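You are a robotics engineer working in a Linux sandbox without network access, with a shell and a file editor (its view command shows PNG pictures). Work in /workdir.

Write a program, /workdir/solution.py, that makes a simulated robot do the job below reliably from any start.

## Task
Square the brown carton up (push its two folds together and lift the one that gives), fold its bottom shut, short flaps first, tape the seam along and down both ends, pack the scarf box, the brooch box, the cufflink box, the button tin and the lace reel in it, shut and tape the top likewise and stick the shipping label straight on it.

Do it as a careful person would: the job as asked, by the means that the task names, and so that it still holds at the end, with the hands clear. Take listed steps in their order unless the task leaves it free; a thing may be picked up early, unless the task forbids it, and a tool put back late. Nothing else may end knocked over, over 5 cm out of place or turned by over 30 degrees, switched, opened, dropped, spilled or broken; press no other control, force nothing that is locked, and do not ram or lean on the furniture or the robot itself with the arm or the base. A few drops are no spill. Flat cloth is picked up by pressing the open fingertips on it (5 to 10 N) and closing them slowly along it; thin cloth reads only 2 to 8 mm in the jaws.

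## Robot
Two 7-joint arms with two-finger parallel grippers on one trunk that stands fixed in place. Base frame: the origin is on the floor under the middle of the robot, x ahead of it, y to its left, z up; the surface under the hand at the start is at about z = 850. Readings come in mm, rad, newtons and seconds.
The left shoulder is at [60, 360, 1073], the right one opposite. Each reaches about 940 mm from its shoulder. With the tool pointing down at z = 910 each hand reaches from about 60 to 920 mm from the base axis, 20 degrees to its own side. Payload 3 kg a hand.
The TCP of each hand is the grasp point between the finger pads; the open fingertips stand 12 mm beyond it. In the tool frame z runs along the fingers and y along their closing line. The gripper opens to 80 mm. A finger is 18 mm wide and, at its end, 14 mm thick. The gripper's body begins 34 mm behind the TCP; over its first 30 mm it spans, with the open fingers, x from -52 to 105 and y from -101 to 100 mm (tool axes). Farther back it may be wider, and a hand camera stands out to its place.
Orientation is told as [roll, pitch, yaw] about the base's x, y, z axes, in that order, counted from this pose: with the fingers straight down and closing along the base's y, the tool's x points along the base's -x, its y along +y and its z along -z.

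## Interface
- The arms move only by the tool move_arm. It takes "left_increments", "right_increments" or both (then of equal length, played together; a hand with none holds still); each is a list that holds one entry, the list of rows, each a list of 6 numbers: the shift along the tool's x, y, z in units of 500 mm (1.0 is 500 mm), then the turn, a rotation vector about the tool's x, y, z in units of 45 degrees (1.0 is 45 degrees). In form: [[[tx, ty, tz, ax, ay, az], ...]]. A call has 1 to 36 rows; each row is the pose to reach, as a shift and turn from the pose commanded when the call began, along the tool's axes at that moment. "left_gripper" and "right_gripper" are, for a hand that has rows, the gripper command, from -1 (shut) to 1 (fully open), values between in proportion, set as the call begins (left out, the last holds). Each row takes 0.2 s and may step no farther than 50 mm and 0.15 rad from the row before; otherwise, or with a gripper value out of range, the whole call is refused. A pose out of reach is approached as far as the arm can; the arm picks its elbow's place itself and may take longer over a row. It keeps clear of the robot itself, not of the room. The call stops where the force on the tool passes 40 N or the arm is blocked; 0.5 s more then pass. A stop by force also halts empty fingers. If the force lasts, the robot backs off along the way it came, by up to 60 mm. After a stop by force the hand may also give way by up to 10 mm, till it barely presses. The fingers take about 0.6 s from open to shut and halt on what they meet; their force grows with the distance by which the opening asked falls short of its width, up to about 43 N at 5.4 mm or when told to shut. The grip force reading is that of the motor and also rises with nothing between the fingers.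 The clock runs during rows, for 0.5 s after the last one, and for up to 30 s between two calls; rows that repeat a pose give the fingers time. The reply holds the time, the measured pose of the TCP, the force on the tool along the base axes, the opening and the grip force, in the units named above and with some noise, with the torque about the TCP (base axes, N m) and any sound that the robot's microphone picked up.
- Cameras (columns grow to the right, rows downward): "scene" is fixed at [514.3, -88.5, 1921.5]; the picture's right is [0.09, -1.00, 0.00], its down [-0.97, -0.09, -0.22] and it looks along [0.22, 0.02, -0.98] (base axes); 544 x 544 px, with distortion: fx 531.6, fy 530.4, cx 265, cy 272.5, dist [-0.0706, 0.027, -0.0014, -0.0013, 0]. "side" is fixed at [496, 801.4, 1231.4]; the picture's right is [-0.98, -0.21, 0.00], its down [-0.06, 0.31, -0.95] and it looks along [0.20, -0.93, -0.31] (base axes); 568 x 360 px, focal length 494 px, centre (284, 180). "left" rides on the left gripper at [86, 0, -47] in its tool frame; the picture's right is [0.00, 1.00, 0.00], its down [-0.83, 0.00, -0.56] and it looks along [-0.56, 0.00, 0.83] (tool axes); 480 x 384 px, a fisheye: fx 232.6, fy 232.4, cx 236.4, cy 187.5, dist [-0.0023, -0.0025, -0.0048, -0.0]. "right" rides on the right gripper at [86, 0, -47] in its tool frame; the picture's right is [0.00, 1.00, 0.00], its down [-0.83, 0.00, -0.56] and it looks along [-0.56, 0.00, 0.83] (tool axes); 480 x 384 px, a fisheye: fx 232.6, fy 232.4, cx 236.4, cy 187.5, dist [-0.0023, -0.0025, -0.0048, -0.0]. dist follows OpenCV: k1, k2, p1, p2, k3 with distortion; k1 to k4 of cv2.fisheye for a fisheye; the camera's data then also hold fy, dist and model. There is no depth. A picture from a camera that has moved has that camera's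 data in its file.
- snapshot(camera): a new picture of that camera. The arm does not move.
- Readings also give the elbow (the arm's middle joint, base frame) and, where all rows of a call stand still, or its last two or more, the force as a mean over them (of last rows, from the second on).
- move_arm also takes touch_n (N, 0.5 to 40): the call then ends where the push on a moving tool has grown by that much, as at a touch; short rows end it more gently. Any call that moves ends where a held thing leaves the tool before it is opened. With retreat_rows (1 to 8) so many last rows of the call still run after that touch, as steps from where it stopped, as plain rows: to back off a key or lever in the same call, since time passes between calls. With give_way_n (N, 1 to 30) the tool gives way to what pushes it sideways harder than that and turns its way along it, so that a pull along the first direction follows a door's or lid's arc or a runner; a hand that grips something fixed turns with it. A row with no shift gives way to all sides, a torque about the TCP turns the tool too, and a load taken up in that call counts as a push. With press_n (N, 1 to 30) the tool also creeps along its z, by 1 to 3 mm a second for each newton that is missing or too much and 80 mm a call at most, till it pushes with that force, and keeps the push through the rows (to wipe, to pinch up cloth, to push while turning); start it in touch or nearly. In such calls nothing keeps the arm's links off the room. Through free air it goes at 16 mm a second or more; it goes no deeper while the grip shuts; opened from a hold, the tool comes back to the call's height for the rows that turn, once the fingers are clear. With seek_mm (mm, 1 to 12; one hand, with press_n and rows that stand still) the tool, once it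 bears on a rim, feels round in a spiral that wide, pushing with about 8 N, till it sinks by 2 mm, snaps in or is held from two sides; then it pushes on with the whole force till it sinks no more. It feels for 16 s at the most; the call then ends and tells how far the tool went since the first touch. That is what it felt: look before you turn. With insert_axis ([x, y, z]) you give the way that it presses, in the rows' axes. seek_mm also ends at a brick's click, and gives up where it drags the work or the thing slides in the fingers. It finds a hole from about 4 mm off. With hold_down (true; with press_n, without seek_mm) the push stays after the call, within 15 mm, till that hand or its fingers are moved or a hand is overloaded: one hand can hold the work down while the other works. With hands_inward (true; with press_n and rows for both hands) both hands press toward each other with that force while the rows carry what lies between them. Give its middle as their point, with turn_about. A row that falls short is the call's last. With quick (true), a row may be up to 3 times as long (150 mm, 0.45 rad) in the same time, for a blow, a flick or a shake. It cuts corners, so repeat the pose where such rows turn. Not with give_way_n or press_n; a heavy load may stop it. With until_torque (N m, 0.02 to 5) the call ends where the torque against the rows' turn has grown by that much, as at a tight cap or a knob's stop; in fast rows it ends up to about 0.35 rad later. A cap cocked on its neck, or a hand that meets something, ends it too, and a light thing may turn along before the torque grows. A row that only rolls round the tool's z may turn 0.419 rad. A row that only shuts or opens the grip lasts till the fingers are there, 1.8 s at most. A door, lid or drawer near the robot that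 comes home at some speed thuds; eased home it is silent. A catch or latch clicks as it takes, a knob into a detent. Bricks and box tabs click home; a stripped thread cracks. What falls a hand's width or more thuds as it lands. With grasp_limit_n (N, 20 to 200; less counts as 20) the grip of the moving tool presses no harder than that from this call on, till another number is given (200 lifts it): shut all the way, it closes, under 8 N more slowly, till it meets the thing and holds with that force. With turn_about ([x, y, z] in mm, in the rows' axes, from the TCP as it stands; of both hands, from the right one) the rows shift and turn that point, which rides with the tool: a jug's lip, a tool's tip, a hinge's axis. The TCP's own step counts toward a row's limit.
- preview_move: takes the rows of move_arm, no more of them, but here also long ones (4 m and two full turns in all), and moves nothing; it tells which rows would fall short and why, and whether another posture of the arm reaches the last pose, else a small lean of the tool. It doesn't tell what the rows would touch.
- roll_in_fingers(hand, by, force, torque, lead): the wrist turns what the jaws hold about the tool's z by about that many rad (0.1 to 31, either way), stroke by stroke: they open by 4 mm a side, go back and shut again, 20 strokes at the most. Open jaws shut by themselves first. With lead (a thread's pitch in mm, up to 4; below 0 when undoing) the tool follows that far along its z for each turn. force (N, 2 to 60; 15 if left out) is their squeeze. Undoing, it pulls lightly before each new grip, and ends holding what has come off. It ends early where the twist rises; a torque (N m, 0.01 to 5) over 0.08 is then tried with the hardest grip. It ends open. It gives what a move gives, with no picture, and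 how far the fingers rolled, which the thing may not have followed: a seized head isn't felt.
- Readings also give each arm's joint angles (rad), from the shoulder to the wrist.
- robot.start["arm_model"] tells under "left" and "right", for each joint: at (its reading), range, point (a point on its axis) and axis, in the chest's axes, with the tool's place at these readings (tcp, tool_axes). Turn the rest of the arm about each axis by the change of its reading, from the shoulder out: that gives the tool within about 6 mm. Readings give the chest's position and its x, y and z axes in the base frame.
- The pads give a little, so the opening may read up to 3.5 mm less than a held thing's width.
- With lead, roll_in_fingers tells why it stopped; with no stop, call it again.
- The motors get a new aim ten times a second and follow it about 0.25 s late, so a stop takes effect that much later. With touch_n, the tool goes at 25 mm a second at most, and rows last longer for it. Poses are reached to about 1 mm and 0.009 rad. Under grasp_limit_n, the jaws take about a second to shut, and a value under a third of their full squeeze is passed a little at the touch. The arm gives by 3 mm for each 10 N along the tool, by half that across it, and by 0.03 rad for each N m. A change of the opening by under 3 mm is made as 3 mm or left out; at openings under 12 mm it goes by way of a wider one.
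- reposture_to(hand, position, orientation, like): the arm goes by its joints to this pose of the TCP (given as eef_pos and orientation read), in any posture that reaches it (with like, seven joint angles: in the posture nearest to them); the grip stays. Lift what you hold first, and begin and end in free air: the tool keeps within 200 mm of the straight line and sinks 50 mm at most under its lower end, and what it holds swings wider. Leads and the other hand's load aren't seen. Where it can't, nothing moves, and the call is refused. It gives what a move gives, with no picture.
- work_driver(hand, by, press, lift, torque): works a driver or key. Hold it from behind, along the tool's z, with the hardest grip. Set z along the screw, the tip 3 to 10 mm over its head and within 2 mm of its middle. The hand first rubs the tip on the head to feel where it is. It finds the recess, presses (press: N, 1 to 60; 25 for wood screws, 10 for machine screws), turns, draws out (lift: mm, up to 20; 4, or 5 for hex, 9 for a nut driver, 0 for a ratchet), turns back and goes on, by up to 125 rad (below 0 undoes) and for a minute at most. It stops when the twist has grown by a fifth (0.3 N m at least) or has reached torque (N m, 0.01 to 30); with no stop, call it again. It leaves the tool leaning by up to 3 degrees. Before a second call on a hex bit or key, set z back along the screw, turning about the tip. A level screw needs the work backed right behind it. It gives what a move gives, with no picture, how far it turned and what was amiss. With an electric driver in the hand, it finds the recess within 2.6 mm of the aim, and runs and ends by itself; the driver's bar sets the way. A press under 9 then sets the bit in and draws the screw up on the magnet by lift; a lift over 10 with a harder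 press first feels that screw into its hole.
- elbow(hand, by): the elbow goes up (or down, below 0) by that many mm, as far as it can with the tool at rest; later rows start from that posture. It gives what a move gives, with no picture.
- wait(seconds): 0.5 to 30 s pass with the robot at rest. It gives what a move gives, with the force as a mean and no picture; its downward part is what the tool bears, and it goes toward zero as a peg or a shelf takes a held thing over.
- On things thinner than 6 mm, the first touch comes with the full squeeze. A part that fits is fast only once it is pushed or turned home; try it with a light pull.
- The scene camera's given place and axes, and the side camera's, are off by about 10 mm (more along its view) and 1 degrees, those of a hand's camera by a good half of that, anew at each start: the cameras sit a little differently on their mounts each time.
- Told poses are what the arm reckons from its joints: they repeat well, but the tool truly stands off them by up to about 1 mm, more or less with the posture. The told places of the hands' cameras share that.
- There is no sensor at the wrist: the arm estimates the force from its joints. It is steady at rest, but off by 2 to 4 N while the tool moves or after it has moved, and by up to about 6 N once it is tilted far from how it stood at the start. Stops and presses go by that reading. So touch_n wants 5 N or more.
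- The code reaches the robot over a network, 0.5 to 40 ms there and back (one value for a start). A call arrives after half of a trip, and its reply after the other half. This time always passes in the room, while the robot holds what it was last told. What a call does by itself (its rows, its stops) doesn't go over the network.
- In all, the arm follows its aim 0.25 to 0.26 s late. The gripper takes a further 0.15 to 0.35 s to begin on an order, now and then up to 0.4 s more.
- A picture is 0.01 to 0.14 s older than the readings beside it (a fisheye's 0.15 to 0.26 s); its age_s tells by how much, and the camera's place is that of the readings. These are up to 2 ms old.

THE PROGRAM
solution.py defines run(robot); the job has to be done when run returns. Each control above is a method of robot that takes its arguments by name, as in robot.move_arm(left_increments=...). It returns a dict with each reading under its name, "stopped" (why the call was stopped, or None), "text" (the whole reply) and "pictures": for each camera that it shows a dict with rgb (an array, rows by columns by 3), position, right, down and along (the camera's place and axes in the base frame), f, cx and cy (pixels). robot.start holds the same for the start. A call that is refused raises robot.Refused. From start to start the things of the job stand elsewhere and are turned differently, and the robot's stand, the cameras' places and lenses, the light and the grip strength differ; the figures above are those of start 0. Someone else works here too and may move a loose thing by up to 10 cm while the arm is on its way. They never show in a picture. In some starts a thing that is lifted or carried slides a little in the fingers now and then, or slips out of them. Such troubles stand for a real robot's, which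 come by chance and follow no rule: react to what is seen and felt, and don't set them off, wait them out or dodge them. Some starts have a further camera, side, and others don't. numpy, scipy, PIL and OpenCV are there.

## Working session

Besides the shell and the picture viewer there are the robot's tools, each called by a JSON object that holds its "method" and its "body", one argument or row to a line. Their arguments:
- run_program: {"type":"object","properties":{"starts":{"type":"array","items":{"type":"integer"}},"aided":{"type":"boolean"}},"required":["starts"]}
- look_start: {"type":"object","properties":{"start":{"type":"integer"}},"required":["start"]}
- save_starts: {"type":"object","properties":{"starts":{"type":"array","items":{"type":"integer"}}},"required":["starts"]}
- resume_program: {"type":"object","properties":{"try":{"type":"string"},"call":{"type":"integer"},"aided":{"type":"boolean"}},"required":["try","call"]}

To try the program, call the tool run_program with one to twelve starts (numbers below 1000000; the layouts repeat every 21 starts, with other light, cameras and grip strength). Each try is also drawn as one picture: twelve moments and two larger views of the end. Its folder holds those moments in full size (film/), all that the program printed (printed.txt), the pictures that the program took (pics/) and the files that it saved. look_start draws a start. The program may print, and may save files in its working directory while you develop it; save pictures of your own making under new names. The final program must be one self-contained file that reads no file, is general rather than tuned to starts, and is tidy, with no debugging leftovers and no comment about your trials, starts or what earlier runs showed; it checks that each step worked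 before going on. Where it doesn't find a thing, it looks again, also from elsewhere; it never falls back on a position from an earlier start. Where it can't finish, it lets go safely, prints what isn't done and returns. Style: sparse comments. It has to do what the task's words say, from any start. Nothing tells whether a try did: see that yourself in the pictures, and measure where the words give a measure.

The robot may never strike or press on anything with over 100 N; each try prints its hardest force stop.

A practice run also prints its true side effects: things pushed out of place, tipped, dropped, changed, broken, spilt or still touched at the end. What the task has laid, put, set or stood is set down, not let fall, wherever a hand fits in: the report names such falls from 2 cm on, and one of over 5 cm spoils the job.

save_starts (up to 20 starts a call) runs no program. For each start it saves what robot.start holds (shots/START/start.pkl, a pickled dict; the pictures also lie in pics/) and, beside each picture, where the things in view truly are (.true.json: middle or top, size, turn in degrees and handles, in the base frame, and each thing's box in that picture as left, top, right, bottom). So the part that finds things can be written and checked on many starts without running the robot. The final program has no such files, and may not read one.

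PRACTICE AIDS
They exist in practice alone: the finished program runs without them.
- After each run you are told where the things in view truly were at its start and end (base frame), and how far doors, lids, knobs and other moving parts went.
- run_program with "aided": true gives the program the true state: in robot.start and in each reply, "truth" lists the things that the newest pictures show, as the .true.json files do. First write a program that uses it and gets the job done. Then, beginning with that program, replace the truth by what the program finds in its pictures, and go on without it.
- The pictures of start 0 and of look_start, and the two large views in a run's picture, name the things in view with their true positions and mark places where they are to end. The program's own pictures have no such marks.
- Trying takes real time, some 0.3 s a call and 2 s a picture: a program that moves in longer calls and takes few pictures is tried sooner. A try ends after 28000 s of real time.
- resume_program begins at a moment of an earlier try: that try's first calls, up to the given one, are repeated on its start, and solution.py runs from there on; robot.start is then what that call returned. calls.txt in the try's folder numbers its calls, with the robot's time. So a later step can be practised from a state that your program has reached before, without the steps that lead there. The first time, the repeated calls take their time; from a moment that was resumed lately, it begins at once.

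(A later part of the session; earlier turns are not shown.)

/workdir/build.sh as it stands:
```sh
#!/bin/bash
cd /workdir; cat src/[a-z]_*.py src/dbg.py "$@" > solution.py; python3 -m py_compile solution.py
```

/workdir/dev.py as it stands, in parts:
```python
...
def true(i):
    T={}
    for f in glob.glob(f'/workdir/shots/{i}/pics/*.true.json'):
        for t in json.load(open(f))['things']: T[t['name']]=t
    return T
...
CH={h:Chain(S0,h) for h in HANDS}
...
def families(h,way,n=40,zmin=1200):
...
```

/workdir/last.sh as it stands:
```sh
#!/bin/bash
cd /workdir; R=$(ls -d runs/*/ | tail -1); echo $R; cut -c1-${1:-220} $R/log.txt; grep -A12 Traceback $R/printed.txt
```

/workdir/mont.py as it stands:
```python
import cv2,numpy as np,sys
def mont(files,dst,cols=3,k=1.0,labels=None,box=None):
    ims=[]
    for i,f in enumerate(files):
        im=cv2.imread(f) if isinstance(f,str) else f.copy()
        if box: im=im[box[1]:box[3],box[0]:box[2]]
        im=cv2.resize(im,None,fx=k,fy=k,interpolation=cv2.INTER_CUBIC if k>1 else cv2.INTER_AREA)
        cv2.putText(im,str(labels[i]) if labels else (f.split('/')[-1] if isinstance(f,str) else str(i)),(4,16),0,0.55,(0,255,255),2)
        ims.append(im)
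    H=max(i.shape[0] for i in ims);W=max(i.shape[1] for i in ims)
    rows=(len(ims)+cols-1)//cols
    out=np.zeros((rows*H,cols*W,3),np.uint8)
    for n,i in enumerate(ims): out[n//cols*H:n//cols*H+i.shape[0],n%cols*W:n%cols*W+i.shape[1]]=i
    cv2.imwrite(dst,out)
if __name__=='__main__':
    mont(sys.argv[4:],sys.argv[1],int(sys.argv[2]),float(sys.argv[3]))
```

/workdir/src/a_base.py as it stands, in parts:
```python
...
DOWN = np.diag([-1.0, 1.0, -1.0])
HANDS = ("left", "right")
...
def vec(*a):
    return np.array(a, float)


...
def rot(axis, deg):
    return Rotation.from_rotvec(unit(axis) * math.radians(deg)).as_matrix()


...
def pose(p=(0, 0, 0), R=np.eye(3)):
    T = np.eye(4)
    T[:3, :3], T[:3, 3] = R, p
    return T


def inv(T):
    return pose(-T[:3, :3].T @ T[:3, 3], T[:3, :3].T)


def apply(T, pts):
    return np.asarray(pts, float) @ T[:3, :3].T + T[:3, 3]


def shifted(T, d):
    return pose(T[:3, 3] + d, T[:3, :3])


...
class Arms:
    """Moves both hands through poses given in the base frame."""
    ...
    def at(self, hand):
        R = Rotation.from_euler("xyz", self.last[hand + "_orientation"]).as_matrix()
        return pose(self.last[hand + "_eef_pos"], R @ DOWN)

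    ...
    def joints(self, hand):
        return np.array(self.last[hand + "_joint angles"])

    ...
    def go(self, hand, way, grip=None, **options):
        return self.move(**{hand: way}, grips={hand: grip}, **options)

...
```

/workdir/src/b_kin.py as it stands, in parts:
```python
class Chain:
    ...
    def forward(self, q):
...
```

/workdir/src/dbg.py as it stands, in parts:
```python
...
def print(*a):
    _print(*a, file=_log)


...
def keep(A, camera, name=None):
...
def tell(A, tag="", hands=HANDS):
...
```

```bash
cd /workdir; cat src/b_kin.py src/c_cam.py dev.py; ls exp runs; cat exp/e2.py
```

```text
class Chain:
    """Kinematics of one arm in the base frame."""

    def __init__(self, start, hand):
        model = start["arm_model"][hand]
        chest = pose(start["chest position"], np.array(start["chest axes"]).T)
        self.zero = np.array(model["at"])
        self.low, self.high = np.array(model["range"]).T
        self.points = apply(chest, model["point"])
        self.axes = np.array([chest[:3, :3] @ unit(a) for a in model["axis"]])
        axes = Rotation.from_matrix(np.array(model["tool_axes"]).T).as_matrix()
        self.tool = chest @ pose(model["tcp"], axes)

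    def forward(self, q):
        T, points, axes = np.eye(4), [], []
        for p, a, angle in zip(self.points, self.axes, q - self.zero):
            points.append(apply(T, p))
            axes.append(T[:3, :3] @ a)
            R = cv2.Rodrigues(a * angle)[0]
            T = T @ pose(p - R @ p, R)
        return T @ self.tool, np.array(points), np.array(axes)

    def solve(self, goal, q, margin=0.05, rounds=60):
        """Joint angles near q for a pose, and how far (mm) they miss it."""
        q = np.array(q, float)
        low, high = self.low + margin, self.high - margin
        for _ in range(rounds):
            T, points, axes = self.forward(q)
            error = np.r_[goal[:3, 3] - T[:3, 3], 300 * cv2.Rodrigues(goal[:3, :3] @ T[:3, :3].T)[0].ravel()]
            if np.linalg.norm(error) < 0.3:
                break
            J = np.vstack([np.cross(axes, T[:3, 3] - points).T, 300 * axes.T])
            for _ in range(2):
                dq = J.T @ np.linalg.solve(J @ J.T + 100 * np.eye(6), error)
                J[:, ((q <= low) & (dq < 0)) | ((q >= high) & (dq > 0))] = 0
            q = np.clip(q + dq * min(1, 0.3 / (np.abs(dq).max() + 1e-9)), low, high)
        return q, np.linalg.norm(error)


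def camera_axes(pic):
    return Rotation.from_matrix(np.column_stack([pic["right"], pic["down"], pic["along"]])).as_matrix()


def project(pic, pts):
    """Pixels of base-frame points."""
    c = (np.asarray(pts, float) - pic["position"]) @ camera_axes(pic)
    x, y, z = c[..., 0], c[..., 1], c[..., 2]
    k = pic.get("dist", np.zeros(5))
    if pic.get("model") == "fisheye":
        r = np.hypot(x, y) + 1e-9
        t = np.minimum(np.arctan2(r, z), 1.45)
        s = t * (1 + k[0] * t**2 + k[1] * t**4 + k[2] * t**6 + k[3] * t**8) / r
        u, v = x * s, y * s
    else:
        z = np.maximum(z, 1)
        x, y = np.clip(x / z, -1.2, 1.2), np.clip(y / z, -1.2, 1.2)
        r = x * x + y * y
        s = 1 + k[0] * r + k[1] * r**2 + k[4] * r**3
        u = x * s + 2 * k[2] * x * y + k[3] * (r + 2 * x * x)
        v = y * s + k[2] * (r + 2 * y * y) + 2 * k[3] * x * y
    return np.stack([pic["cx"] + pic["f"] * u, pic["cy"] + pic.get("fy", pic["f"]) * v], -1)


def rays(pic, px):
    """Unit base-frame directions through pixels."""
    px = np.asarray(px, float)
    K = np.array([[pic["f"], 0, pic["cx"]], [0, pic.get("fy", pic["f"]), pic["cy"]], [0, 0, 1]])
    k = np.asarray(pic.get("dist", np.zeros(5)), float)
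    undo = cv2.fisheye.undistortPoints if pic.get("model") == "fisheye" else cv2.undistortPoints
    n = undo(px.reshape(-1, 1, 2), K, k).reshape(-1, 2)
    d = np.column_stack([n, np.ones(len(n))]) @ camera_axes(pic).T
    return (d / np.linalg.norm(d, axis=1, keepdims=True)).reshape(*px.shape[:-1], 3)


def on_level(pic, px, z):
    d = rays(pic, px)
    return pic["position"] + d * ((z - pic["position"][2]) / d[..., 2:])


def sample(pic, pts, image=None):
    px = project(pic, pts).astype(np.float32)
    return cv2.remap(pic["rgb"] if image is None else image, px[..., 0], px[..., 1], cv2.INTER_LINEAR)


def plan_view(pic, T, xs, ys, image=None):
    """The picture laid onto the plane z = 0 of the frame T; rows follow ys, columns xs."""
    gx, gy = np.meshgrid(xs, ys)
    return sample(pic, apply(T, np.stack([gx, gy, 0 * gx], -1)), image)
import glob,pickle,json,sys
for _f in sorted(glob.glob('/workdir/src/[a-z]_*.py')): exec(compile(open(_f).read(),_f,'exec'))
np.set_printoptions(precision=2, suppress=True, linewidth=200)
def start(i): return pickle.load(open(f'/workdir/shots/{i}/start.pkl','rb'))
def true(i):
    T={}
    for f in glob.glob(f'/workdir/shots/{i}/pics/*.true.json'):
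        for t in json.load(open(f))['things']: T[t['name']]=t
    return T
S0=start(0)
CH={h:Chain(S0,h) for h in HANDS}
def load(f): return pickle.load(open(f,'rb'))
def iks(h,T,n=30,seed=0):
    rng=np.random.default_rng(seed);c=CH[h];out=[]
    for k in range(n):
        q0=c.zero if k==0 else rng.uniform(c.low,c.high)
        q,e=c.solve(T,q0,rounds=100)
        if e<1: out.append(q)
    return out
def pk(f): return load(f)['pic']
def tri(obs):
    A=np.zeros((3,3));b=np.zeros(3);L=[]
    for pic,px in obs:
        d=rays(pic,np.array(px,float));M=np.eye(3)-np.outer(d,d);A+=M;b+=M@pic['position'];L.append((M,pic['position']))
    p=np.linalg.solve(A,b)
    return p,[round(float(np.linalg.norm(M@(p-c))),1) for M,c in L]
def gridded(pic,T,xs,ys,k=4,step=10):
    X_=np.arange(xs[0],xs[1],1/k);Y_=np.arange(ys[1],ys[0],-1/k)
    im=plan_view(pic,T,X_,Y_)[:,:,::-1].copy()
    ov=im.copy()
    for x in range(int(np.ceil(xs[0]/step)*step),xs[1],step):
        c=int((x-xs[0])*k);cv2.line(ov,(c,0),(c,im.shape[0]),(255,255,0),1)
    for y in range(int(np.ceil(ys[0]/step)*step),ys[1],step):
        c=int((ys[1]-y)*k);cv2.line(ov,(0,c),(im.shape[1],c),(255,255,0),1)
    im=cv2.addWeighted(im,.75,ov,.25,0)
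    for x in range(int(np.ceil(xs[0]/step/2)*step*2),xs[1],step*2): cv2.putText(im,str(x),(int((x-xs[0])*k)-12,im.shape[0]-4),0,.4,(0,255,255),1)
    for y in range(int(np.ceil(ys[0]/step/2)*step*2),ys[1],step*2): cv2.putText(im,str(y),(0,int((ys[1]-y)*k)+4),0,.4,(0,255,255),1)
    return im
from mont import mont
for _c in CH.values(): _c.low[3]=0.47
def track(h,path,q,margin=0.05):
    out=[];worst=0
    for T in path:
        q,e=CH[h].solve(T,q,margin);out.append(q);worst=max(worst,e)
    return np.array(out),worst
def dense(way,step=25,turn=0.15):
    out=[way[0]]
    for a,b in zip(way,way[1:]):
        d,t=gap(a,b);n=max(1,int(max(d/step,t/turn))+1);out+=[blend(a,b,(k+1)/n) for k in range(n)]
    return out
def elbow(h,q): return CH[h].forward(q)[1][3]
def families(h,way,n=40,zmin=1200):
    P=dense(way);res=[]
    for q in iks(h,P[0],n):
        Q,w=track(h,P,q)
        ez=min(elbow(h,x)[2] for x in Q[::4])
        if ez<zmin: continue
        m=np.minimum(Q-CH[h].low,CH[h].high-Q).min(0)
        res.append((w>1,-m.min(),w,Q[0],Q[-1],m.argmin()+1,elbow(h,Q[0])))
    res.sort(key=lambda r:r[:2])
    for r in res[:4]: print(h,'miss %.0f margin %.2f j%d'%(r[2],-r[1],r[5]),r[3],r[4],r[6].round())
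exp:
e1.py
e2.py
e3.py

runs:
003_start0
004_start0
005_start2
006_start2
007_start2
008_start2
009_start2
010_start2
011_start2


def run(robot):
    A = Arms(robot)
    keep(A, "scene"); A.last = robot.wait(seconds=0.5)
    o = vec(716, -12, 850)
    u = rot(Z, -95) @ X
    v = np.cross(Z, u)
    F = inv(pose(o, np.column_stack([u, v, Z])))
    def tip(p, out, tilt, cam):
        z = -Z * math.cos(math.radians(tilt)) - out * math.sin(math.radians(tilt))
        R = aim(z, out * cam)
        return pose(p - R @ vec(-9 * cam, 0, 12), R)
    L = lambda s, h, t=0: tip(o + s * u + h * Z, -u, t, 1)
    Rr = lambda s, h, t=0: tip(o + s * u + h * Z, u, t, -1)
    rp = lambda: apply(F, apply(A.at("right"), vec(9, 0, 12)))
    wall = lambda: max([v["now"] if "back" not in k else 180 - v["now"] for k, v in truth(A).items() if k.endswith("wall") and "now" in v])
    lp = lambda: apply(F, apply(A.at("left"), vec(-9, 0, 12)))
    lt, lz, rt, rz = 7, 3.3, 20, 8.2
    A.move([L(-116, 8), L(-116, lz, lt)], [Rr(266, 12), Rr(266, rz, rt)], step=3, hold=2)
    A.move(L(-106, lz, lt), Rr(248, rz, rt), step=1.5, hold=2)
    tell(A, "in"); print(lp(), rp())
    arc = lambda a, r, off=0: vec(110, 3.5) + r * vec(math.cos(math.radians(a)), math.sin(math.radians(a))) + off * vec(math.sin(math.radians(a)), -math.cos(math.radians(a)))
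    p0 = arc(2, 150)
    for a in (5, 10, 15, 20):
        p = arc(a, 150) - p0
        A.go("right", Rr(248 + p[0] + a * 0.3, rz + p[1], rt), step=2, hold=2); tell(A, a); tt(A)
    print(lp(), rp())
    for a in (25, 35, 45, 60, 70, 80, 90, 95, 100):
        A.move(L(-113 - max(0, (a-55)*43/35), 4), Rr(*arc(a, 138, 4), 40), step=5, turn=0.06, hold=2)
        if a in (45, 90): keep(A, "side"); A.last = robot.wait(seconds=0.5)
        tell(A, a); tt(A)
    keep(A, "left"); keep(A, "right"); keep(A, "scene")
    for a in (90, 80, 70, 50):
        A.go("right", Rr(*arc(a, 138, 4) - vec(45, 0), 40), step=5, hold=2)
        tell(A, "off"); tt(A)
    A.last = robot.wait(seconds=3); tt(A)
```

View /workdir/start0/pics/000_scene.png

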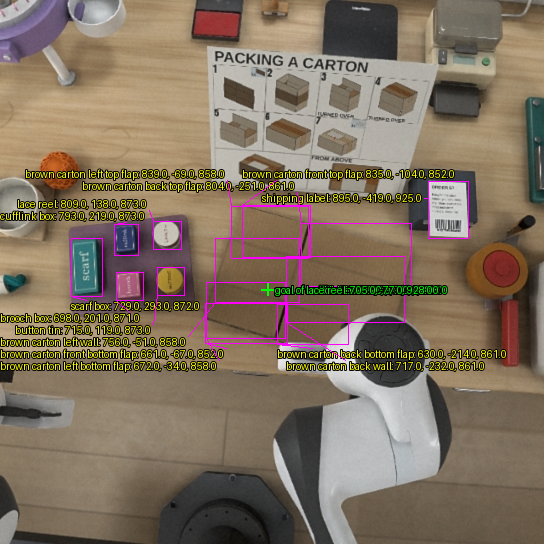

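```bash
cd /workdir; ls v runs/003_start0 runs/004_start0 runs/005_start2 runs/011_start2; cat exp/e3.py; python3 -c "
exec(open('dev.py').read())
for h in HANDS:
  c=CH[h];print(h,c.low,c.high);T,p,a=c.forward(np.zeros(7));print(p,a,T)
print(json.dumps(true(0),indent=0)[:6000].replace('\n',' '))
"
```

```text
runs/003_start0:
calls.txt
film
film.png
p01_right.pkl
p01_right.png
p02_right.pkl
p02_right.png
p03_right.pkl
p03_right.png
p04_right.pkl
p04_right.png
p05_right.pkl
p05_right.png
p06_right.pkl
p06_right.png
p07_right.pkl
p07_right.png
p08_right.pkl
p08_right.png
p09_right.pkl
p09_right.png
p10_right.pkl
p10_right.png
p11_right.pkl
p11_right.png
p12_scene.pkl
p12_scene.png
pics
printed.txt
solution.py

runs/004_start0:
calls.txt
film
film.png
log.txt
p01_right.pkl
p01_right.png
p02_right.pkl
p02_right.png
p03_right.pkl
p03_right.png
p04_right.pkl
p04_right.png
p05_right.pkl
p05_right.png
p06_right.pkl
p06_right.png
p07_right.pkl
p07_right.png
p08_right.pkl
p08_right.png
p09_right.pkl
p09_right.png
p10_right.pkl
p10_right.png
p11_right.pkl
p11_right.png
p12_right.pkl
p12_right.png
pics
printed.txt
solution.py

runs/005_start2:
calls.txt
film
film.png
log.txt
p01_right.pkl
p01_right.png
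p02_side.pkl
p02_side.png
p03_left.pkl
p03_left.png
p04_right.pkl
p04_right.png
p05_side.pkl
p05_side.png
p06_side.pkl
p06_side.png
p07_side.pkl
p07_side.png
p08_side.pkl
p08_side.png
p09_side.pkl
p09_side.png
p10_side.pkl
p10_side.png
p11_side.pkl
p11_side.png
p12_side.pkl
p12_side.png
p13_side.pkl
p13_side.png
pics
printed.txt
solution.py

runs/011_start2:
calls.txt
film
film.png
log.txt
p01_scene.pkl
p01_scene.png
p02_side.pkl
p02_side.png
pics
printed.txt
solution.py

v:
a.png
b.png
c.png


def run(robot):
    A = Arms(robot)
    keep(A, "scene")
    u = rot(Z, -95) @ X
    v = np.cross(Z, u)
    A.go("right", [shifted(A.cmd["right"], 4*Z+2*u)], step=2, hold=2); tell(A); tt(A)
    for k in range(5):
        A.go("right", [shifted(A.cmd["right"], 3*Z+8*u)], step=3, hold=2); tell(A); tt(A)
    A.go("right", [shifted(A.cmd["right"], 30*Z+80*u)], step=5, hold=2); tell(A); tt(A)
    for k in range(3):
        A.last = robot.wait(seconds=5); tt(A)
    keep(A, "side")
left [-2.86 -1.73 -2.86  0.47 -2.86 -0.58 -3.65] [2.86 1.73 2.86 3.04 2.86 3.12 2.08]
[[  59.96  360.02 1073.  ]
 [  59.96  360.02 1073.  ]
 [  59.95  360.07 1389.04]
 [ 142.43  360.1  1388.98]
 [  59.94  360.04 1773.03]
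 [  59.94  360.04 1773.03]
 [ -28.06  360.03 1880.01]] [[ 0.  0. -1.]
 [-0.  1.  0.]
 [ 0. -0. -1.]
 [-0.  1. -0.]
 [-0. -0. -1.]
 [-0.  1. -0.]
 [-0. -0. -1.]] [[   1.     -0.      0.    -28.  ]
 [   0.      1.      0.    360.01]
 [  -0.     -0.      1.   1980.01]
 [   0.      0.      0.      1.  ]]
right [-2.86 -1.73 -2.86  0.47 -2.86 -0.58 -3.65] [2.86 1.73 2.86 3.04 2.86 3.12 2.08]
[[  60.24 -359.98 1073.  ]
 [  60.24 -359.98 1073.  ]
 [  60.25 -359.95 1389.04]
 [ 142.73 -359.95 1388.99]
 [  60.13 -360.01 1772.97]
 [  60.13 -360.01 1772.97]
 [ -27.81 -360.03 1880.04]] [[ 0.  0.  1.]
 [-0.  1.  0.]
 [-0. -0.  1.]
 [-0.  1.  0.]
 [-0.  0.  1.]
 [-0.  1.  0.]
 [-0. -0.  1.]] [[   1.     -0.     -0.    -27.84]
 [   0.      1.     -0.   -360.  ]
 [   0.      0.      1.   1980.04]
 [   0.      0.      0.      1.  ]]
{ "brown carton": { "name": "brown carton", "centre": [ 748.0, -86.0, 852.0 ], "size": [ 220.0, 101.0, 4.0 ], "yaw": -102.0, "tilt": 0, "foot_top_z": [ 850.0, 853.0 ] }, "scarf box": { "name": "scarf box", "centre": [ 729.0, 293.0, 872.0 ], "size": [ 110.0, 50.0, 28.0 ], "yaw": 11.0, "tilt": 0, "foot_top_z": [ 858.0, 886.0 ], "box": [ 240, 204, 273, 251 ] }, "brown carton inside": { "name": "brown carton inside", "top": [ 705.0, -77.0, 928.0 ], "size": [ 208.0, 138.0 ], "yaw": -102.0 }, "brooch box": { "name": "brooch box", "centre": [ 698.0, 201.0, 871.0 ], "size": [ 50.0, 45.0, 26.0 ], "yaw": 11.0, "tilt": 0, "foot_top_z": [ 858.0, 884.0 ], "box": [ 197, 204, 226, 233 ] }, "cufflink box": { "name": "cufflink box", "centre": [ 793.0, 219.0, 873.0 ], "size": [ 55.0, 40.0, 30.0 ], "yaw": 11.0, "tilt": 0, "foot_top_z": [ 858.0, 888.0 ], "box": [ 211, 235, 234, 262 ] }, "button tin": { "name": "button tin", "centre": [ 715.0, 119.0, 873.0 ], "size": [ 52.0, 52.0,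 30.0 ], "yaw": 11.0, "tilt": 0, "foot_top_z": [ 858.0, 888.0 ], "box": [ 162, 210, 188, 237 ] }, "lace reel": { "name": "lace reel", "centre": [ 809.0, 138.0, 873.0 ], "size": [ 52.0, 52.0, 30.0 ], "yaw": 11.0, "tilt": 0, "foot_top_z": [ 858.0, 888.0 ], "box": [ 177, 240, 201, 264 ] }, "shipping label": { "name": "shipping label", "centre": [ 895.0, -419.0, 925.0 ], "size": [ 76.0, 114.0, 0.0 ], "yaw": -88.0, "tilt": 0, "foot_top_z": [ 924.0, 926.0 ], "box": [ 24, 250, 53, 276 ] }, "brown carton back bottom flap": { "name": "brown carton back bottom flap", "centre": [ 630.0, -214.0, 861.0 ], "handles": [ [ 594.0, -243.0, 861.0 ] ], "moves": "turns", "axis": [ -0.21, -0.98, 0.0 ], "pivot": [ 667.0, -222.0, 861.0 ], "now": 0.0, "shut_open": [ 90.0, 0.0 ], "box": [ 21, 164, 86, 208 ] }, "brown carton back wall": { "name": "brown carton back wall", "centre": [ 717.0, -232.0, 861.0 ], "moves": "turns", "axis": [ -0.98, 0.21, 0.0 ], "pivot": [ 694.0, -340.0, 859.0 ], "now": 178.0, "shut_open": [ 90.0, 0.0 ], "box": [ 28, 191, 95, 237 ] }, "brown carton front bottom flap": { "name": "brown carton front bottom flap", "centre": [ 661.0, -67.0, 852.0 ], "handles": [ [ 640.0, -26.0, 852.0 ] ], "moves": "turns", "axis": [ 0.21, 0.98, 0.0 ], "pivot": [ 699.0, -75.0, 852.0 ], "now": 0.0, "shut_open": [ 90.0, 0.0 ], "box": [ 61, 173, 142, 218 ] }, "brown carton left bottom flap": { "name": "brown carton left bottom flap", "centre": [ 672.0, -34.0, 858.0 ], "handles": [ [ 638.0, -51.0, 859.0 ] ], "moves": "turns", "axis": [ -0.21, -0.98, 0.03 ], "pivot": [ 710.0, -42.0, 858.0 ], "now": 0.0, "shut_open": [ 90.0, 0.0 ], "box": [ 82, 184, 141, 221 ] }, "brown carton back top flap": { "name": "brown carton back top flap", "centre": [ 804.0, -251.0, 861.0 ], "handles": [ [ 833.0, -257.0, 861.0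 ] ], "moves": "turns", "axis": [ 0.21, 0.98, 0.0 ], "pivot": [ 766.0, -243.0, 861.0 ], "now": 0.0, "shut_open": [ 90.0, 0.0 ], "box": [ 38, 219, 99, 254 ] }, "brown carton left wall": { "name": "brown carton left wall", "centre": [ 756.0, -51.0, 858.0 ], "moves": "turns", "axis": [ -0.98, 0.21, 0.0 ], "pivot": [ 740.0, -125.0, 859.0 ], "now": 2.0, "shut_open": [ 90.0, 0.0 ], "box": [ 86, 209, 145, 247 ] }, "brown carton front top flap": { "name": "brown carton front top flap", "centre": [ 835.0, -104.0, 852.0 ], "handles": [ [ 864.0, -111.0, 852.0 ] ], "moves": "turns", "axis": [ -0.21, -0.98, 0.0 ], "pivot": [ 798.0, -96.0, 852.0 ], "now": 0.0, "shut_open": [ 90.0, 0.0 ] }, "brown carton left top flap": { "name": "brown carton left top flap", "centre": [ 839.0, -69.0, 858.0 ], "handles": [ [ 868.0, -75.0, 858.0 ] ], "moves": "turns", "axis": [ 0.21, 0.98, -0.03 ], "pivot": [ 801.0, -61.0, 858.0 ], "now": 0.0, "shut_open": [ 90.0, 0.0 ], "box": [ 95, 236, 145, 262 ] } }
```

```bash
cd /workdir; python3 mont.py v/a.png 3 1 runs/003_start0/p0[1-9]_right.png; python3 mont.py v/b.png 3 1 runs/004_start0/p0[1-9]_right.png
```

```text
(no output)
```

View /workdir/v/a.png

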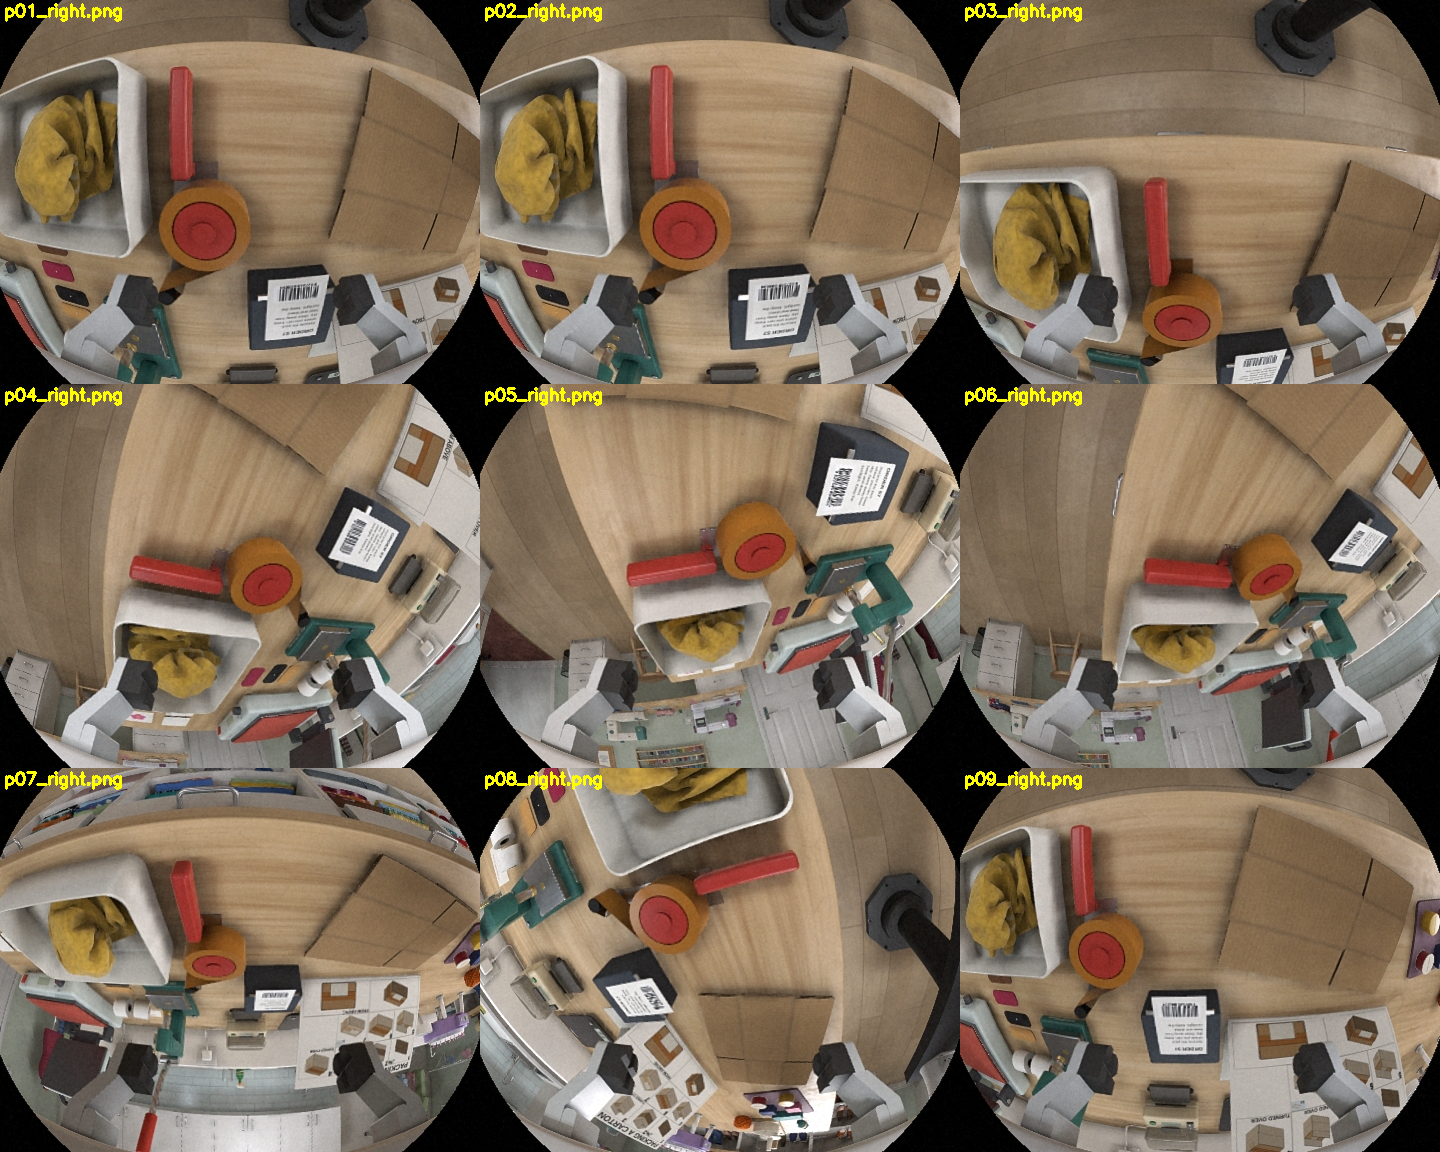

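View /workdir/v/b.png

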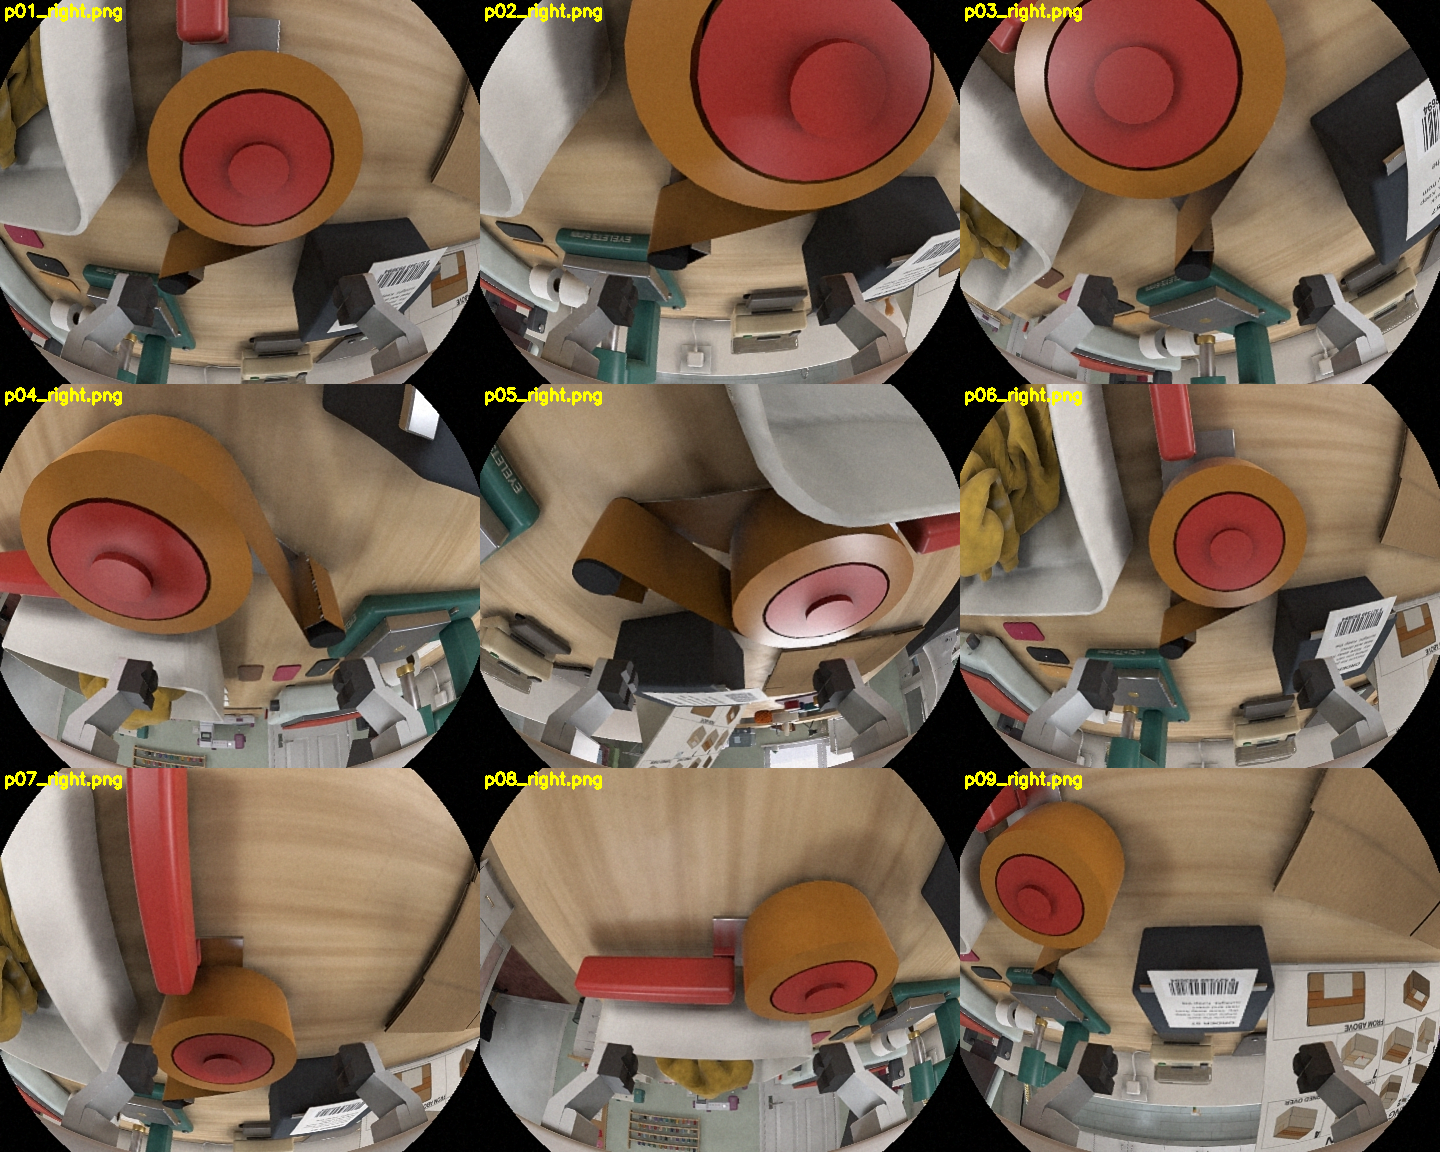

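```bash
cd /workdir; cat > /tmp/k1.py <<'EOF'
exec(open('/workdir/dev.py').read())
def gunpose(p,al,d):
    a=math.radians(al);ex=-d*math.cos(a)-Z*math.sin(a);ey=-d*math.sin(a)+Z*math.cos(a)
    R=np.column_stack([ex,ey,np.cross(ex,ey)]);return pose(p-R@vec(142,-47,0),R)
G0=pose(vec(788,-426,879),rot(Z,-3))
for cam in (1,-1):
  grip=pose(vec(-60,-16,3),DOWN if cam==1 else DOWN@rot(Z,180))
  for yaw in (90,110,130,150):
    d=rot(Z,yaw)@X;c=vec(720,-60,955)
    way=[gunpose(c-d*123-Z*50,100,d),gunpose(c-d*123+Z*13,100,d),gunpose(c+Z*13,60,d),gunpose(c+d*123+Z*13,40,d),gunpose(c+d*123-Z*50,30,d),gunpose(c+d*123-Z*50,70,d)]
    way=[G0@grip,shifted(G0@grip,200*Z),shifted(way[0]@grip,100*Z)]+[g@grip for g in way]
    print('cam',cam,'yaw',yaw)
    families('right',way,n=14,zmin=1050)
EOF
time python3 /tmp/k1.py
```

```text
cam 1 yaw 90
right miss 82 margin 0.05 j6 [ 0.56  0.8  -0.81  1.68  0.68  0.97 -0.46] [ 1.64  1.5  -1.57  1.71  0.01 -0.07 -2.  ] [ 317. -270. 1254.]
right miss 5 margin 0.05 j5 [-0.04  0.6  -0.09  1.72  0.07  0.83 -0.11] [ 0.09  0.7   0.83  1.64 -2.39  1.16 -1.36] [ 305. -377. 1288.]
right miss 5 margin 0.05 j5 [-0.32  0.61  0.23  1.72 -0.18  0.83  0.04] [ 0.07  0.71  0.86  1.65 -2.41  1.17 -1.37] [ 300. -420. 1287.]
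right miss 5 margin 0.05 j5 [ 0.33  0.67 -0.52  1.71  0.41  0.88 -0.31] [ 0.13  0.67  0.77  1.64 -2.37  1.13 -1.34] [ 312. -317. 1276.]
cam 1 yaw 110
right miss 105 margin 0.05 j7 [-1.06  1.23  1.32  1.63 -1.23  1.31  0.54] [ 1.36  0.89 -0.67  1.41  1.44 -0.53  2.03] [ 278. -587. 1160.]
cam 1 yaw 130
right miss 122 margin 0.05 j7 [-1.06  1.23  1.32  1.63 -1.23  1.31  0.54] [-0.53  0.83  1.33  2.15 -0.04 -0.53  2.03] [ 278. -587. 1160.]
cam 1 yaw 150
right miss 0 margin 0.11 j4 [-0.32  0.61  0.23  1.72 -0.18  0.83  0.04] [-0.82  0.33  1.41  2.22  2.4   0.69 -0.1 ] [ 300. -420. 1287.]
right miss 0 margin 0.09 j4 [-0.04  0.6  -0.09  1.72  0.07  0.83 -0.11] [-0.12  0.07  0.65  2.26  2.44  0.86  0.11] [ 305. -377. 1288.]
right miss 0 margin 0.05 j4 [ 0.56  0.8  -0.81  1.68  0.68  0.97 -0.46] [0.49 0.06 0.04 2.26 2.44 0.88 0.14] [ 317. -270. 1254.]
right miss 0 margin 0.05 j4 [ 0.33  0.67 -0.52  1.71  0.41  0.88 -0.31] [0.34 0.06 0.19 2.26 2.44 0.88 0.13] [ 312. -317. 1276.]
cam -1 yaw 90
right miss 109 margin 0.05 j5 [-0.22  0.6   0.11  1.72 -0.09  0.83 -3.15] [ 1.32  1.56 -1.72  0.81 -2.81 -0.53 -2.16] [ 302. -404. 1288.]
right miss 109 margin 0.05 j5 [ 0.54  0.78 -0.79  1.69  0.66  0.96 -3.59] [ 1.32  1.56 -1.72  0.81 -2.81 -0.53 -2.16] [ 317. -274. 1256.]
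right miss 413 margin 0.05 j1 [ 2.38 -0.77 -2.37  1.69 -0.64  0.95 -2.84] [ 2.81 -0.29 -2.21  2.09 -2.81  0.84 -3.6 ] [ 290. -501. 1258.]
right miss 109 margin 0.05 j5 [-0.99  1.04  1.14  1.65 -1.03  1.16 -2.67] [ 1.32  1.56 -1.72  0.81 -2.81 -0.53 -2.16] [ 281. -562. 1203.]
cam -1 yaw 110
right miss 224 margin 0.05 j1 [ 2.38 -0.77 -2.37  1.69 -0.64  0.95 -2.84] [ 2.81 -0.58 -2.    2.04  0.36 -0.53 -1.09] [ 290. -501. 1258.]
right miss 226 margin 0.05 j1 [ 2.09 -1.18 -1.86  1.64 -1.19  1.28 -2.62] [ 2.81 -1.68 -1.46  1.73 -0.2  -0.53 -2.  ] [ 279. -582. 1170.]
cam -1 yaw 130
right miss 151 margin 0.05 j1 [ 2.38 -0.77 -2.37  1.69 -0.64  0.95 -2.84] [ 2.81 -0.64 -1.99  2.07  0.13 -0.53 -1.03] [ 290. -501. 1258.]
right miss 151 margin 0.05 j1 [ 2.09 -1.18 -1.86  1.64 -1.19  1.28 -2.62] [ 2.81 -0.63 -2.01  2.09  0.09 -0.53 -0.98] [ 279. -582. 1170.]
cam -1 yaw 150
right miss 8 margin 0.05 j5 [-0.22  0.6   0.11  1.72 -0.09  0.83 -3.15] [-1.28 -0.22  1.78  2.29  2.49  1.   -2.85] [ 302. -404. 1288.]
right miss 8 margin 0.05 j5 [ 0.54  0.78 -0.79  1.69  0.66  0.96 -3.59] [-1.28 -0.22  1.78  2.29  2.49  1.   -2.85] [ 317. -274. 1256.]
right miss 8 margin 0.05 j5 [ 0.28  0.65 -0.46  1.71  0.36  0.87 -3.42] [-1.28 -0.22  1.78  2.29  2.49  1.   -2.85] [ 311. -325. 1279.]
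right miss 8 margin 0.05 j5 [ 0.34  0.67 -0.54  1.71  0.43  0.88 -3.46] [-1.28 -0.22  1.78  2.29  2.49  1.   -2.85] [ 312. -314. 1276.]
real	0m14.450s
user	0m14.478s
sys	0m0.087s
```

```bash
cd /workdir; cat > exp/e4.py <<'EOF'


def gunpose(p, al, d):
    a = math.radians(al); ex = -d*math.cos(a)-Z*math.sin(a); ey = -d*math.sin(a)+Z*math.cos(a)
    R = np.column_stack([ex, ey, np.cross(ex, ey)]); return pose(p-R@vec(142, -47, 0), R)


def run(robot):
    A = Arms(robot)
    G0 = pose(vec(788, -426, 879), rot(Z, -3))
    grip = pose(vec(-60, -16, 3), DOWN)
    def gun(tag):
        tell(A, tag, ["right"]); print("     torque", A.last["right_torque"], "q", A.joints("right"))
        for t in A.last.get("truth") or []:
            if "tape" in t["name"]: print("    ", {k: v for k, v in t.items() if k != "box"})
    A.go("right", [shifted(G0 @ grip, 100*Z)], grip=55)
    keep(A, "side")
    A.go("right", G0 @ grip, step=15, hold=2); gun("at")
    A.grip("right", 0); gun("gripped")
    A.go("right", shifted(G0 @ grip, 30*Z), step=5, hold=3); gun("lift")
    A.go("right", shifted(G0 @ grip, 200*Z), step=20, hold=3); gun("lift")
    keep(A, "side")
    d = -X
    P = lambda x, z, al: gunpose(vec(x, -80, z), al, d) @ grip
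    A.go("right", P(790, 960, 60), step=25, turn=0.1, hold=3); gun("over")
    keep(A, "side")
    A.go("right", P(790, 895, 60), step=15, hold=3); gun("over")
    A.go("right", P(790, 855, 60), step=3, touch_n=6); gun("touch")
    keep(A, "side")
    z = apply(A.at("right") @ inv(grip), vec(142, -47, 0))[2]; print("roller z", z)
    for x in (770, 740, 700):
        A.go("right", P(x, z - 2, 60), step=5, hold=3); gun("drag")
    keep(A, "side")
    A.go("right", P(660, z + 40, 60), step=5, hold=3); gun("up")
    keep(A, "side"); keep(A, "scene")
EOF
./build.sh exp/e4.py
```

```text
(no output)
```

{"method": "run_program", "body": {
  "starts": [2],
  "aided": true
}}

```text
start 2: the program ran to its end; ended at 32 s after 19 calls; force stops 1, the hardest at 40 N; side effects: pc gun is still touched; picture: runs/012_start2/film.png
truly, at the start (base frame, mm): brown carton middle [715.0, -15.0, 852.0], turned -95.0 degrees; scarf box middle [686.0, 278.0, 872.0], turned 83.0 degrees; brown carton inside top [671.0, -11.0, 928.0], turned -95.0 degrees; brooch box middle [765.0, 220.0, 871.0], turned 83.0 degrees; cufflink box middle [776.0, 315.0, 873.0], turned 83.0 degrees; button tin middle [847.0, 210.0, 873.0], turned 83.0 degrees; lace reel middle [859.0, 305.0, 873.0], turned 83.0 degrees; shipping label middle [984.0, -318.0, 925.0], turned -89.0 degrees; brown carton back bottom flap middle [615.0, -157.0, 861.0], turned to 0.0 degrees (shut 90.0, open 0.0); brown carton right bottom flap middle [616.0, -192.0, 854.0], turned to -0.0 degrees (shut 90.0, open 0.0); brown carton back wall middle [703.0, -164.0, 861.0], turned to 178.0 degrees (shut 90.0, open 0.0); brown carton right wall middle [701.0, -199.0, 854.0], turned to 2.0 degrees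 (shut 90.0, open 0.0); brown carton front bottom flap middle [627.0, -8.0, 852.0], turned to 0.0 degrees (shut 90.0, open 0.0); brown carton left bottom flap middle [633.0, 27.0, 858.0], turned to 0.0 degrees (shut 90.0, open 0.0); brown carton back top flap middle [792.0, -171.0, 861.0], turned to 0.0 degrees (shut 90.0, open 0.0); brown carton left wall middle [718.0, 20.0, 858.0], turned to 2.0 degrees (shut 90.0, open 0.0)
truly, at the end (base frame, mm): brown carton middle [715.0, -15.0, 852.0], turned -95.0 degrees; scarf box middle [686.0, 278.0, 872.0], turned 83.0 degrees; brown carton inside top [671.0, -11.0, 928.0], turned -95.0 degrees; brooch box middle [765.0, 220.0, 871.0], turned 83.0 degrees; cufflink box middle [776.0, 315.0, 873.0], turned 83.0 degrees; button tin middle [847.0, 210.0, 873.0], turned 83.0 degrees; lace reel middle [859.0, 305.0, 873.0], turned 83.0 degrees; shipping label middle [984.0, -318.0, 925.0], turned -89.0 degrees; red tape gun middle [629.0, -52.0, 1060.0], turned 27.0 degrees; brown carton back bottom flap middle [615.0, -157.0, 861.0], turned to 0.0 degrees (shut 90.0, open 0.0); brown carton front bottom flap middle [627.0, -8.0, 852.0], turned to 0.0 degrees (shut 90.0, open 0.0); brown carton left bottom flap middle [633.0, 27.0, 858.0], turned to 0.0 degrees (shut 90.0, open 0.0); brown carton right bottom flap middle [616.0, -192.0, 854.0], turned to -0.0 degrees (shut 90.0, open 0.0); brown carton back wall middle [703.0, -164.0, 861.0], turned to 178.0 degrees (shut 90.0, open 0.0); brown carton left wall middle [718.0, 20.0, 858.0], turned to 2.0 degrees (shut 90.0, open 0.0); brown carton right wall middle [701.0, -199.0, 854.0], turned to 2.0 degrees (shut 90.0, open 0.0)
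truly, parts that move: brown carton back bottom flap turns from 90 (shut) to 0 (open) degrees: 0 at the start, 0 to 0 on the way, 0 at the end; brown carton right bottom flap turns from 90 (shut) to 0 (open) degrees: -0 at the start, -0 to -0 on the way, -0 at the end; brown carton back wall turns from 90 (shut) to 0 (open) degrees: 178 at the start, 178 to 178 on the way, 178 at the end; brown carton right wall turns from 90 (shut) to 0 (open) degrees: 2 at the start, 2 to 2 on the way, 2 at the end; brown carton front bottom flap turns from 90 (shut) to 0 (open) degrees: 0 at the start, 0 to 0 on the way, 0 at the end; brown carton left bottom flap turns from 90 (shut) to 0 (open) degrees: 0 at the start, 0 to 0 on the way, 0 at the end; brown carton back top flap turns from 90 (shut) to 0 (open) degrees: 0 at the start, 0 to 0 on the way, 0 at the end; brown carton left wall turns from 90 (shut) to 0 (open) degrees: 2 at the start, 2 to 2 on the way, 2 at the end
```

```bash
cd /workdir; ./last.sh 260; R=$(ls -d runs/*/ | tail -1); python3 mont.py v/a.png 3 1 $R/p0[1-6]*.png
```

```text
runs/012_start2/
[at] t=4.7 STOP=row 8 (right hand): the force on the tool passed its limit  | r [ 728 -439  896] e0.0/0.00 F[-0.3 -1.4  1.5] w54.9 // stops so far: 1, the hardest at 40 N
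     torque [0.17, -0.12, 0.0] q [-0.1  0.6 -0.1  1.7  0.   0.9 -0.1]
     {'name': 'red tape gun', 'centre': [788.0, -426.0, 879.0], 'size': [307.0, 125.0, 58.0], 'yaw': -3.0, 'tilt': 0, 'foot_top_z': [850.0, 908.0], 'handles': [[693.0, -437.0, 879.0]]}
[gripped] t=6.6 | r [ 727 -439  896] e0.3/0.00 F[-0.4 -0.8 -1. ] w21.9 // stops so far: 1, the hardest at 40 N
     torque [0.03, -0.22, -0.11] q [-0.1  0.6 -0.1  1.7  0.   0.9 -0.1]
     {'name': 'red tape gun', 'centre': [787.0, -425.0, 879.0], 'size': [307.0, 125.0, 58.0], 'yaw': -3.0, 'tilt': 0, 'foot_top_z': [850.0, 908.0], 'handles': [[693.0, -437.0, 879.0]]}
[lift] t=8.5 | r [ 727 -439  912] e0.4/0.01 F[-0.6  0.  -5.3] w21.9 // stops so far: 1, the hardest at 40 N
     torque [-0.11, 0.21, 0.09] q [-0.1  0.6 -0.1  1.7  0.   0.9 -0.1]
     {'name': 'red tape gun', 'centre': [787.0, -425.0, 895.0], 'size': [307.0, 125.0, 58.0], 'yaw': -3.0, 'tilt': 1, 'foot_top_z': [863.0, 927.0], 'handles': [[692.0, -437.0, 896.0]]}
[lift] t=11.4 | r [ 728 -439 1082] e0.9/0.01 F[-0.3  0.2 -4.9] w21.9 // stops so far: 1, the hardest at 40 N
     torque [-0.13, 0.27, -0.07] q [-0.1  0.4 -0.1  1.5  0.   1.2 -0.1]
     {'name': 'red tape gun', 'centre': [784.0, -425.0, 1052.0], 'size': [307.0, 125.0, 58.0], 'yaw': -3.0, 'tilt': 13, 'foot_top_z': [988.0, 1116.0], 'handles': [[692.0, -437.0, 1074.0]]}
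[over] t=16.4 | r [ 717  -83 1151] e1.1/0.01 F[-3.1  6.  -7.2] w21.9 // stops so far: 1, the hardest at 40 N
     torque [0.09, 0.24, -0.13] q [-0.1  0.5  0.3  1.6  1.5  1.4  0.5]
     {'name': 'red tape gun', 'centre': [759.0, -52.0, 1112.0], 'size': [307.0, 125.0, 58.0], 'yaw': 27.0, 'tilt': 102, 'foot_top_z': [945.0, 1278.0], 'handles': [[699.0, -75.0, 1182.0]]}
[over] t=18.5 | r [ 716  -84 1085] e0.7/0.01 F[-2.5  6.4 -6.9] w21.9 // stops so far: 1, the hardest at 40 N
     torque [0.03, 0.23, -0.01] q [-0.1  0.6  0.3  1.7  1.5  1.4  0.4]
     {'name': 'red tape gun', 'centre': [758.0, -53.0, 1047.0], 'size': [307.0, 125.0, 58.0], 'yaw': 27.0, 'tilt': 102, 'foot_top_z': [880.0, 1213.0], 'handles': [[699.0, -75.0, 1117.0]]}
[touch] t=21.5 STOP=row 12 (right hand): the force on the tool changed by as mu | r [ 716  -83 1059] e0.0/0.00 F[-2.5  6.2 -5.8] w21.9 // stops so far: 1, the hardest at 40 N
     torque [0.48, -0.03, -0.1] q [-0.1  0.6  0.3  1.7  1.5  1.4  0.4]
     {'name': 'red tape gun', 'centre': [759.0, -52.0, 1021.0], 'size': [307.0, 125.0, 58.0], 'yaw': 27.0, 'tilt': 102, 'foot_top_z': [854.0, 1187.0], 'handles': [[699.0, -75.0, 1090.0]]}
roller z 868.5630380619326
[drag] t=23.6 | r [ 696  -83 1058] e1.4/0.01 F[-1.   6.9 -0.9] w21.9 // stops so far: 1, the hardest at 40 N
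     torque [0.53, -0.31, -0.08] q [-0.2  0.5  0.3  1.8  1.5  1.4  0.3]
     {'name': 'red tape gun', 'centre': [739.0, -52.0, 1020.0], 'size': [307.0, 125.0, 58.0], 'yaw': 26.0, 'tilt': 102, 'foot_top_z': [854.0, 1186.0], 'handles': [[678.0, -75.0, 1090.0]]}
[drag] t=25.9 | r [ 665  -83 1058] e1.1/0.01 F[-1.1  6.3 -1.9] w21.9 // stops so far: 1, the hardest at 40 N
     torque [0.58, -0.31, -0.07] q [-0.2  0.5  0.3  1.9  1.6  1.4  0.3]
     {'name': 'red tape gun', 'centre': [708.0, -52.0, 1020.0], 'size': [307.0, 125.0, 58.0], 'yaw': 27.0, 'tilt': 103, 'foot_top_z': [854.0, 1186.0], 'handles': [[647.0, -75.0, 1089.0]]}
[drag] t=28.6 | r [ 626  -83 1058] e1.1/0.01 F[-1.7  6.8 -1.5] w21.9 // stops so far: 1, the hardest at 40 N
     torque [0.72, -0.27, -0.13] q [-0.2  0.4  0.4  2.   1.6  1.4  0.2]
     {'name': 'red tape gun', 'centre': [669.0, -51.0, 1020.0], 'size': [307.0, 125.0, 58.0], 'yaw': 27.0, 'tilt': 103, 'foot_top_z': [854.0, 1186.0], 'handles': [[608.0, -74.0, 1089.0]]}
[up] t=32.2 | r [ 586  -83 1099] e0.4/0.01 F[-2.6  5.8 -8.5] w21.9 // stops so far: 1, the hardest at 40 N
     torque [0.22, 0.29, -0.11] q [-0.2  0.2  0.4  2.2  1.6  1.4  0.3]
     {'name': 'red tape gun', 'centre': [629.0, -52.0, 1060.0], 'size': [307.0, 125.0, 58.0], 'yaw': 27.0, 'tilt': 102, 'foot_top_z': [894.0, 1226.0], 'handles': [[569.0, -74.0, 1130.0]]}
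```

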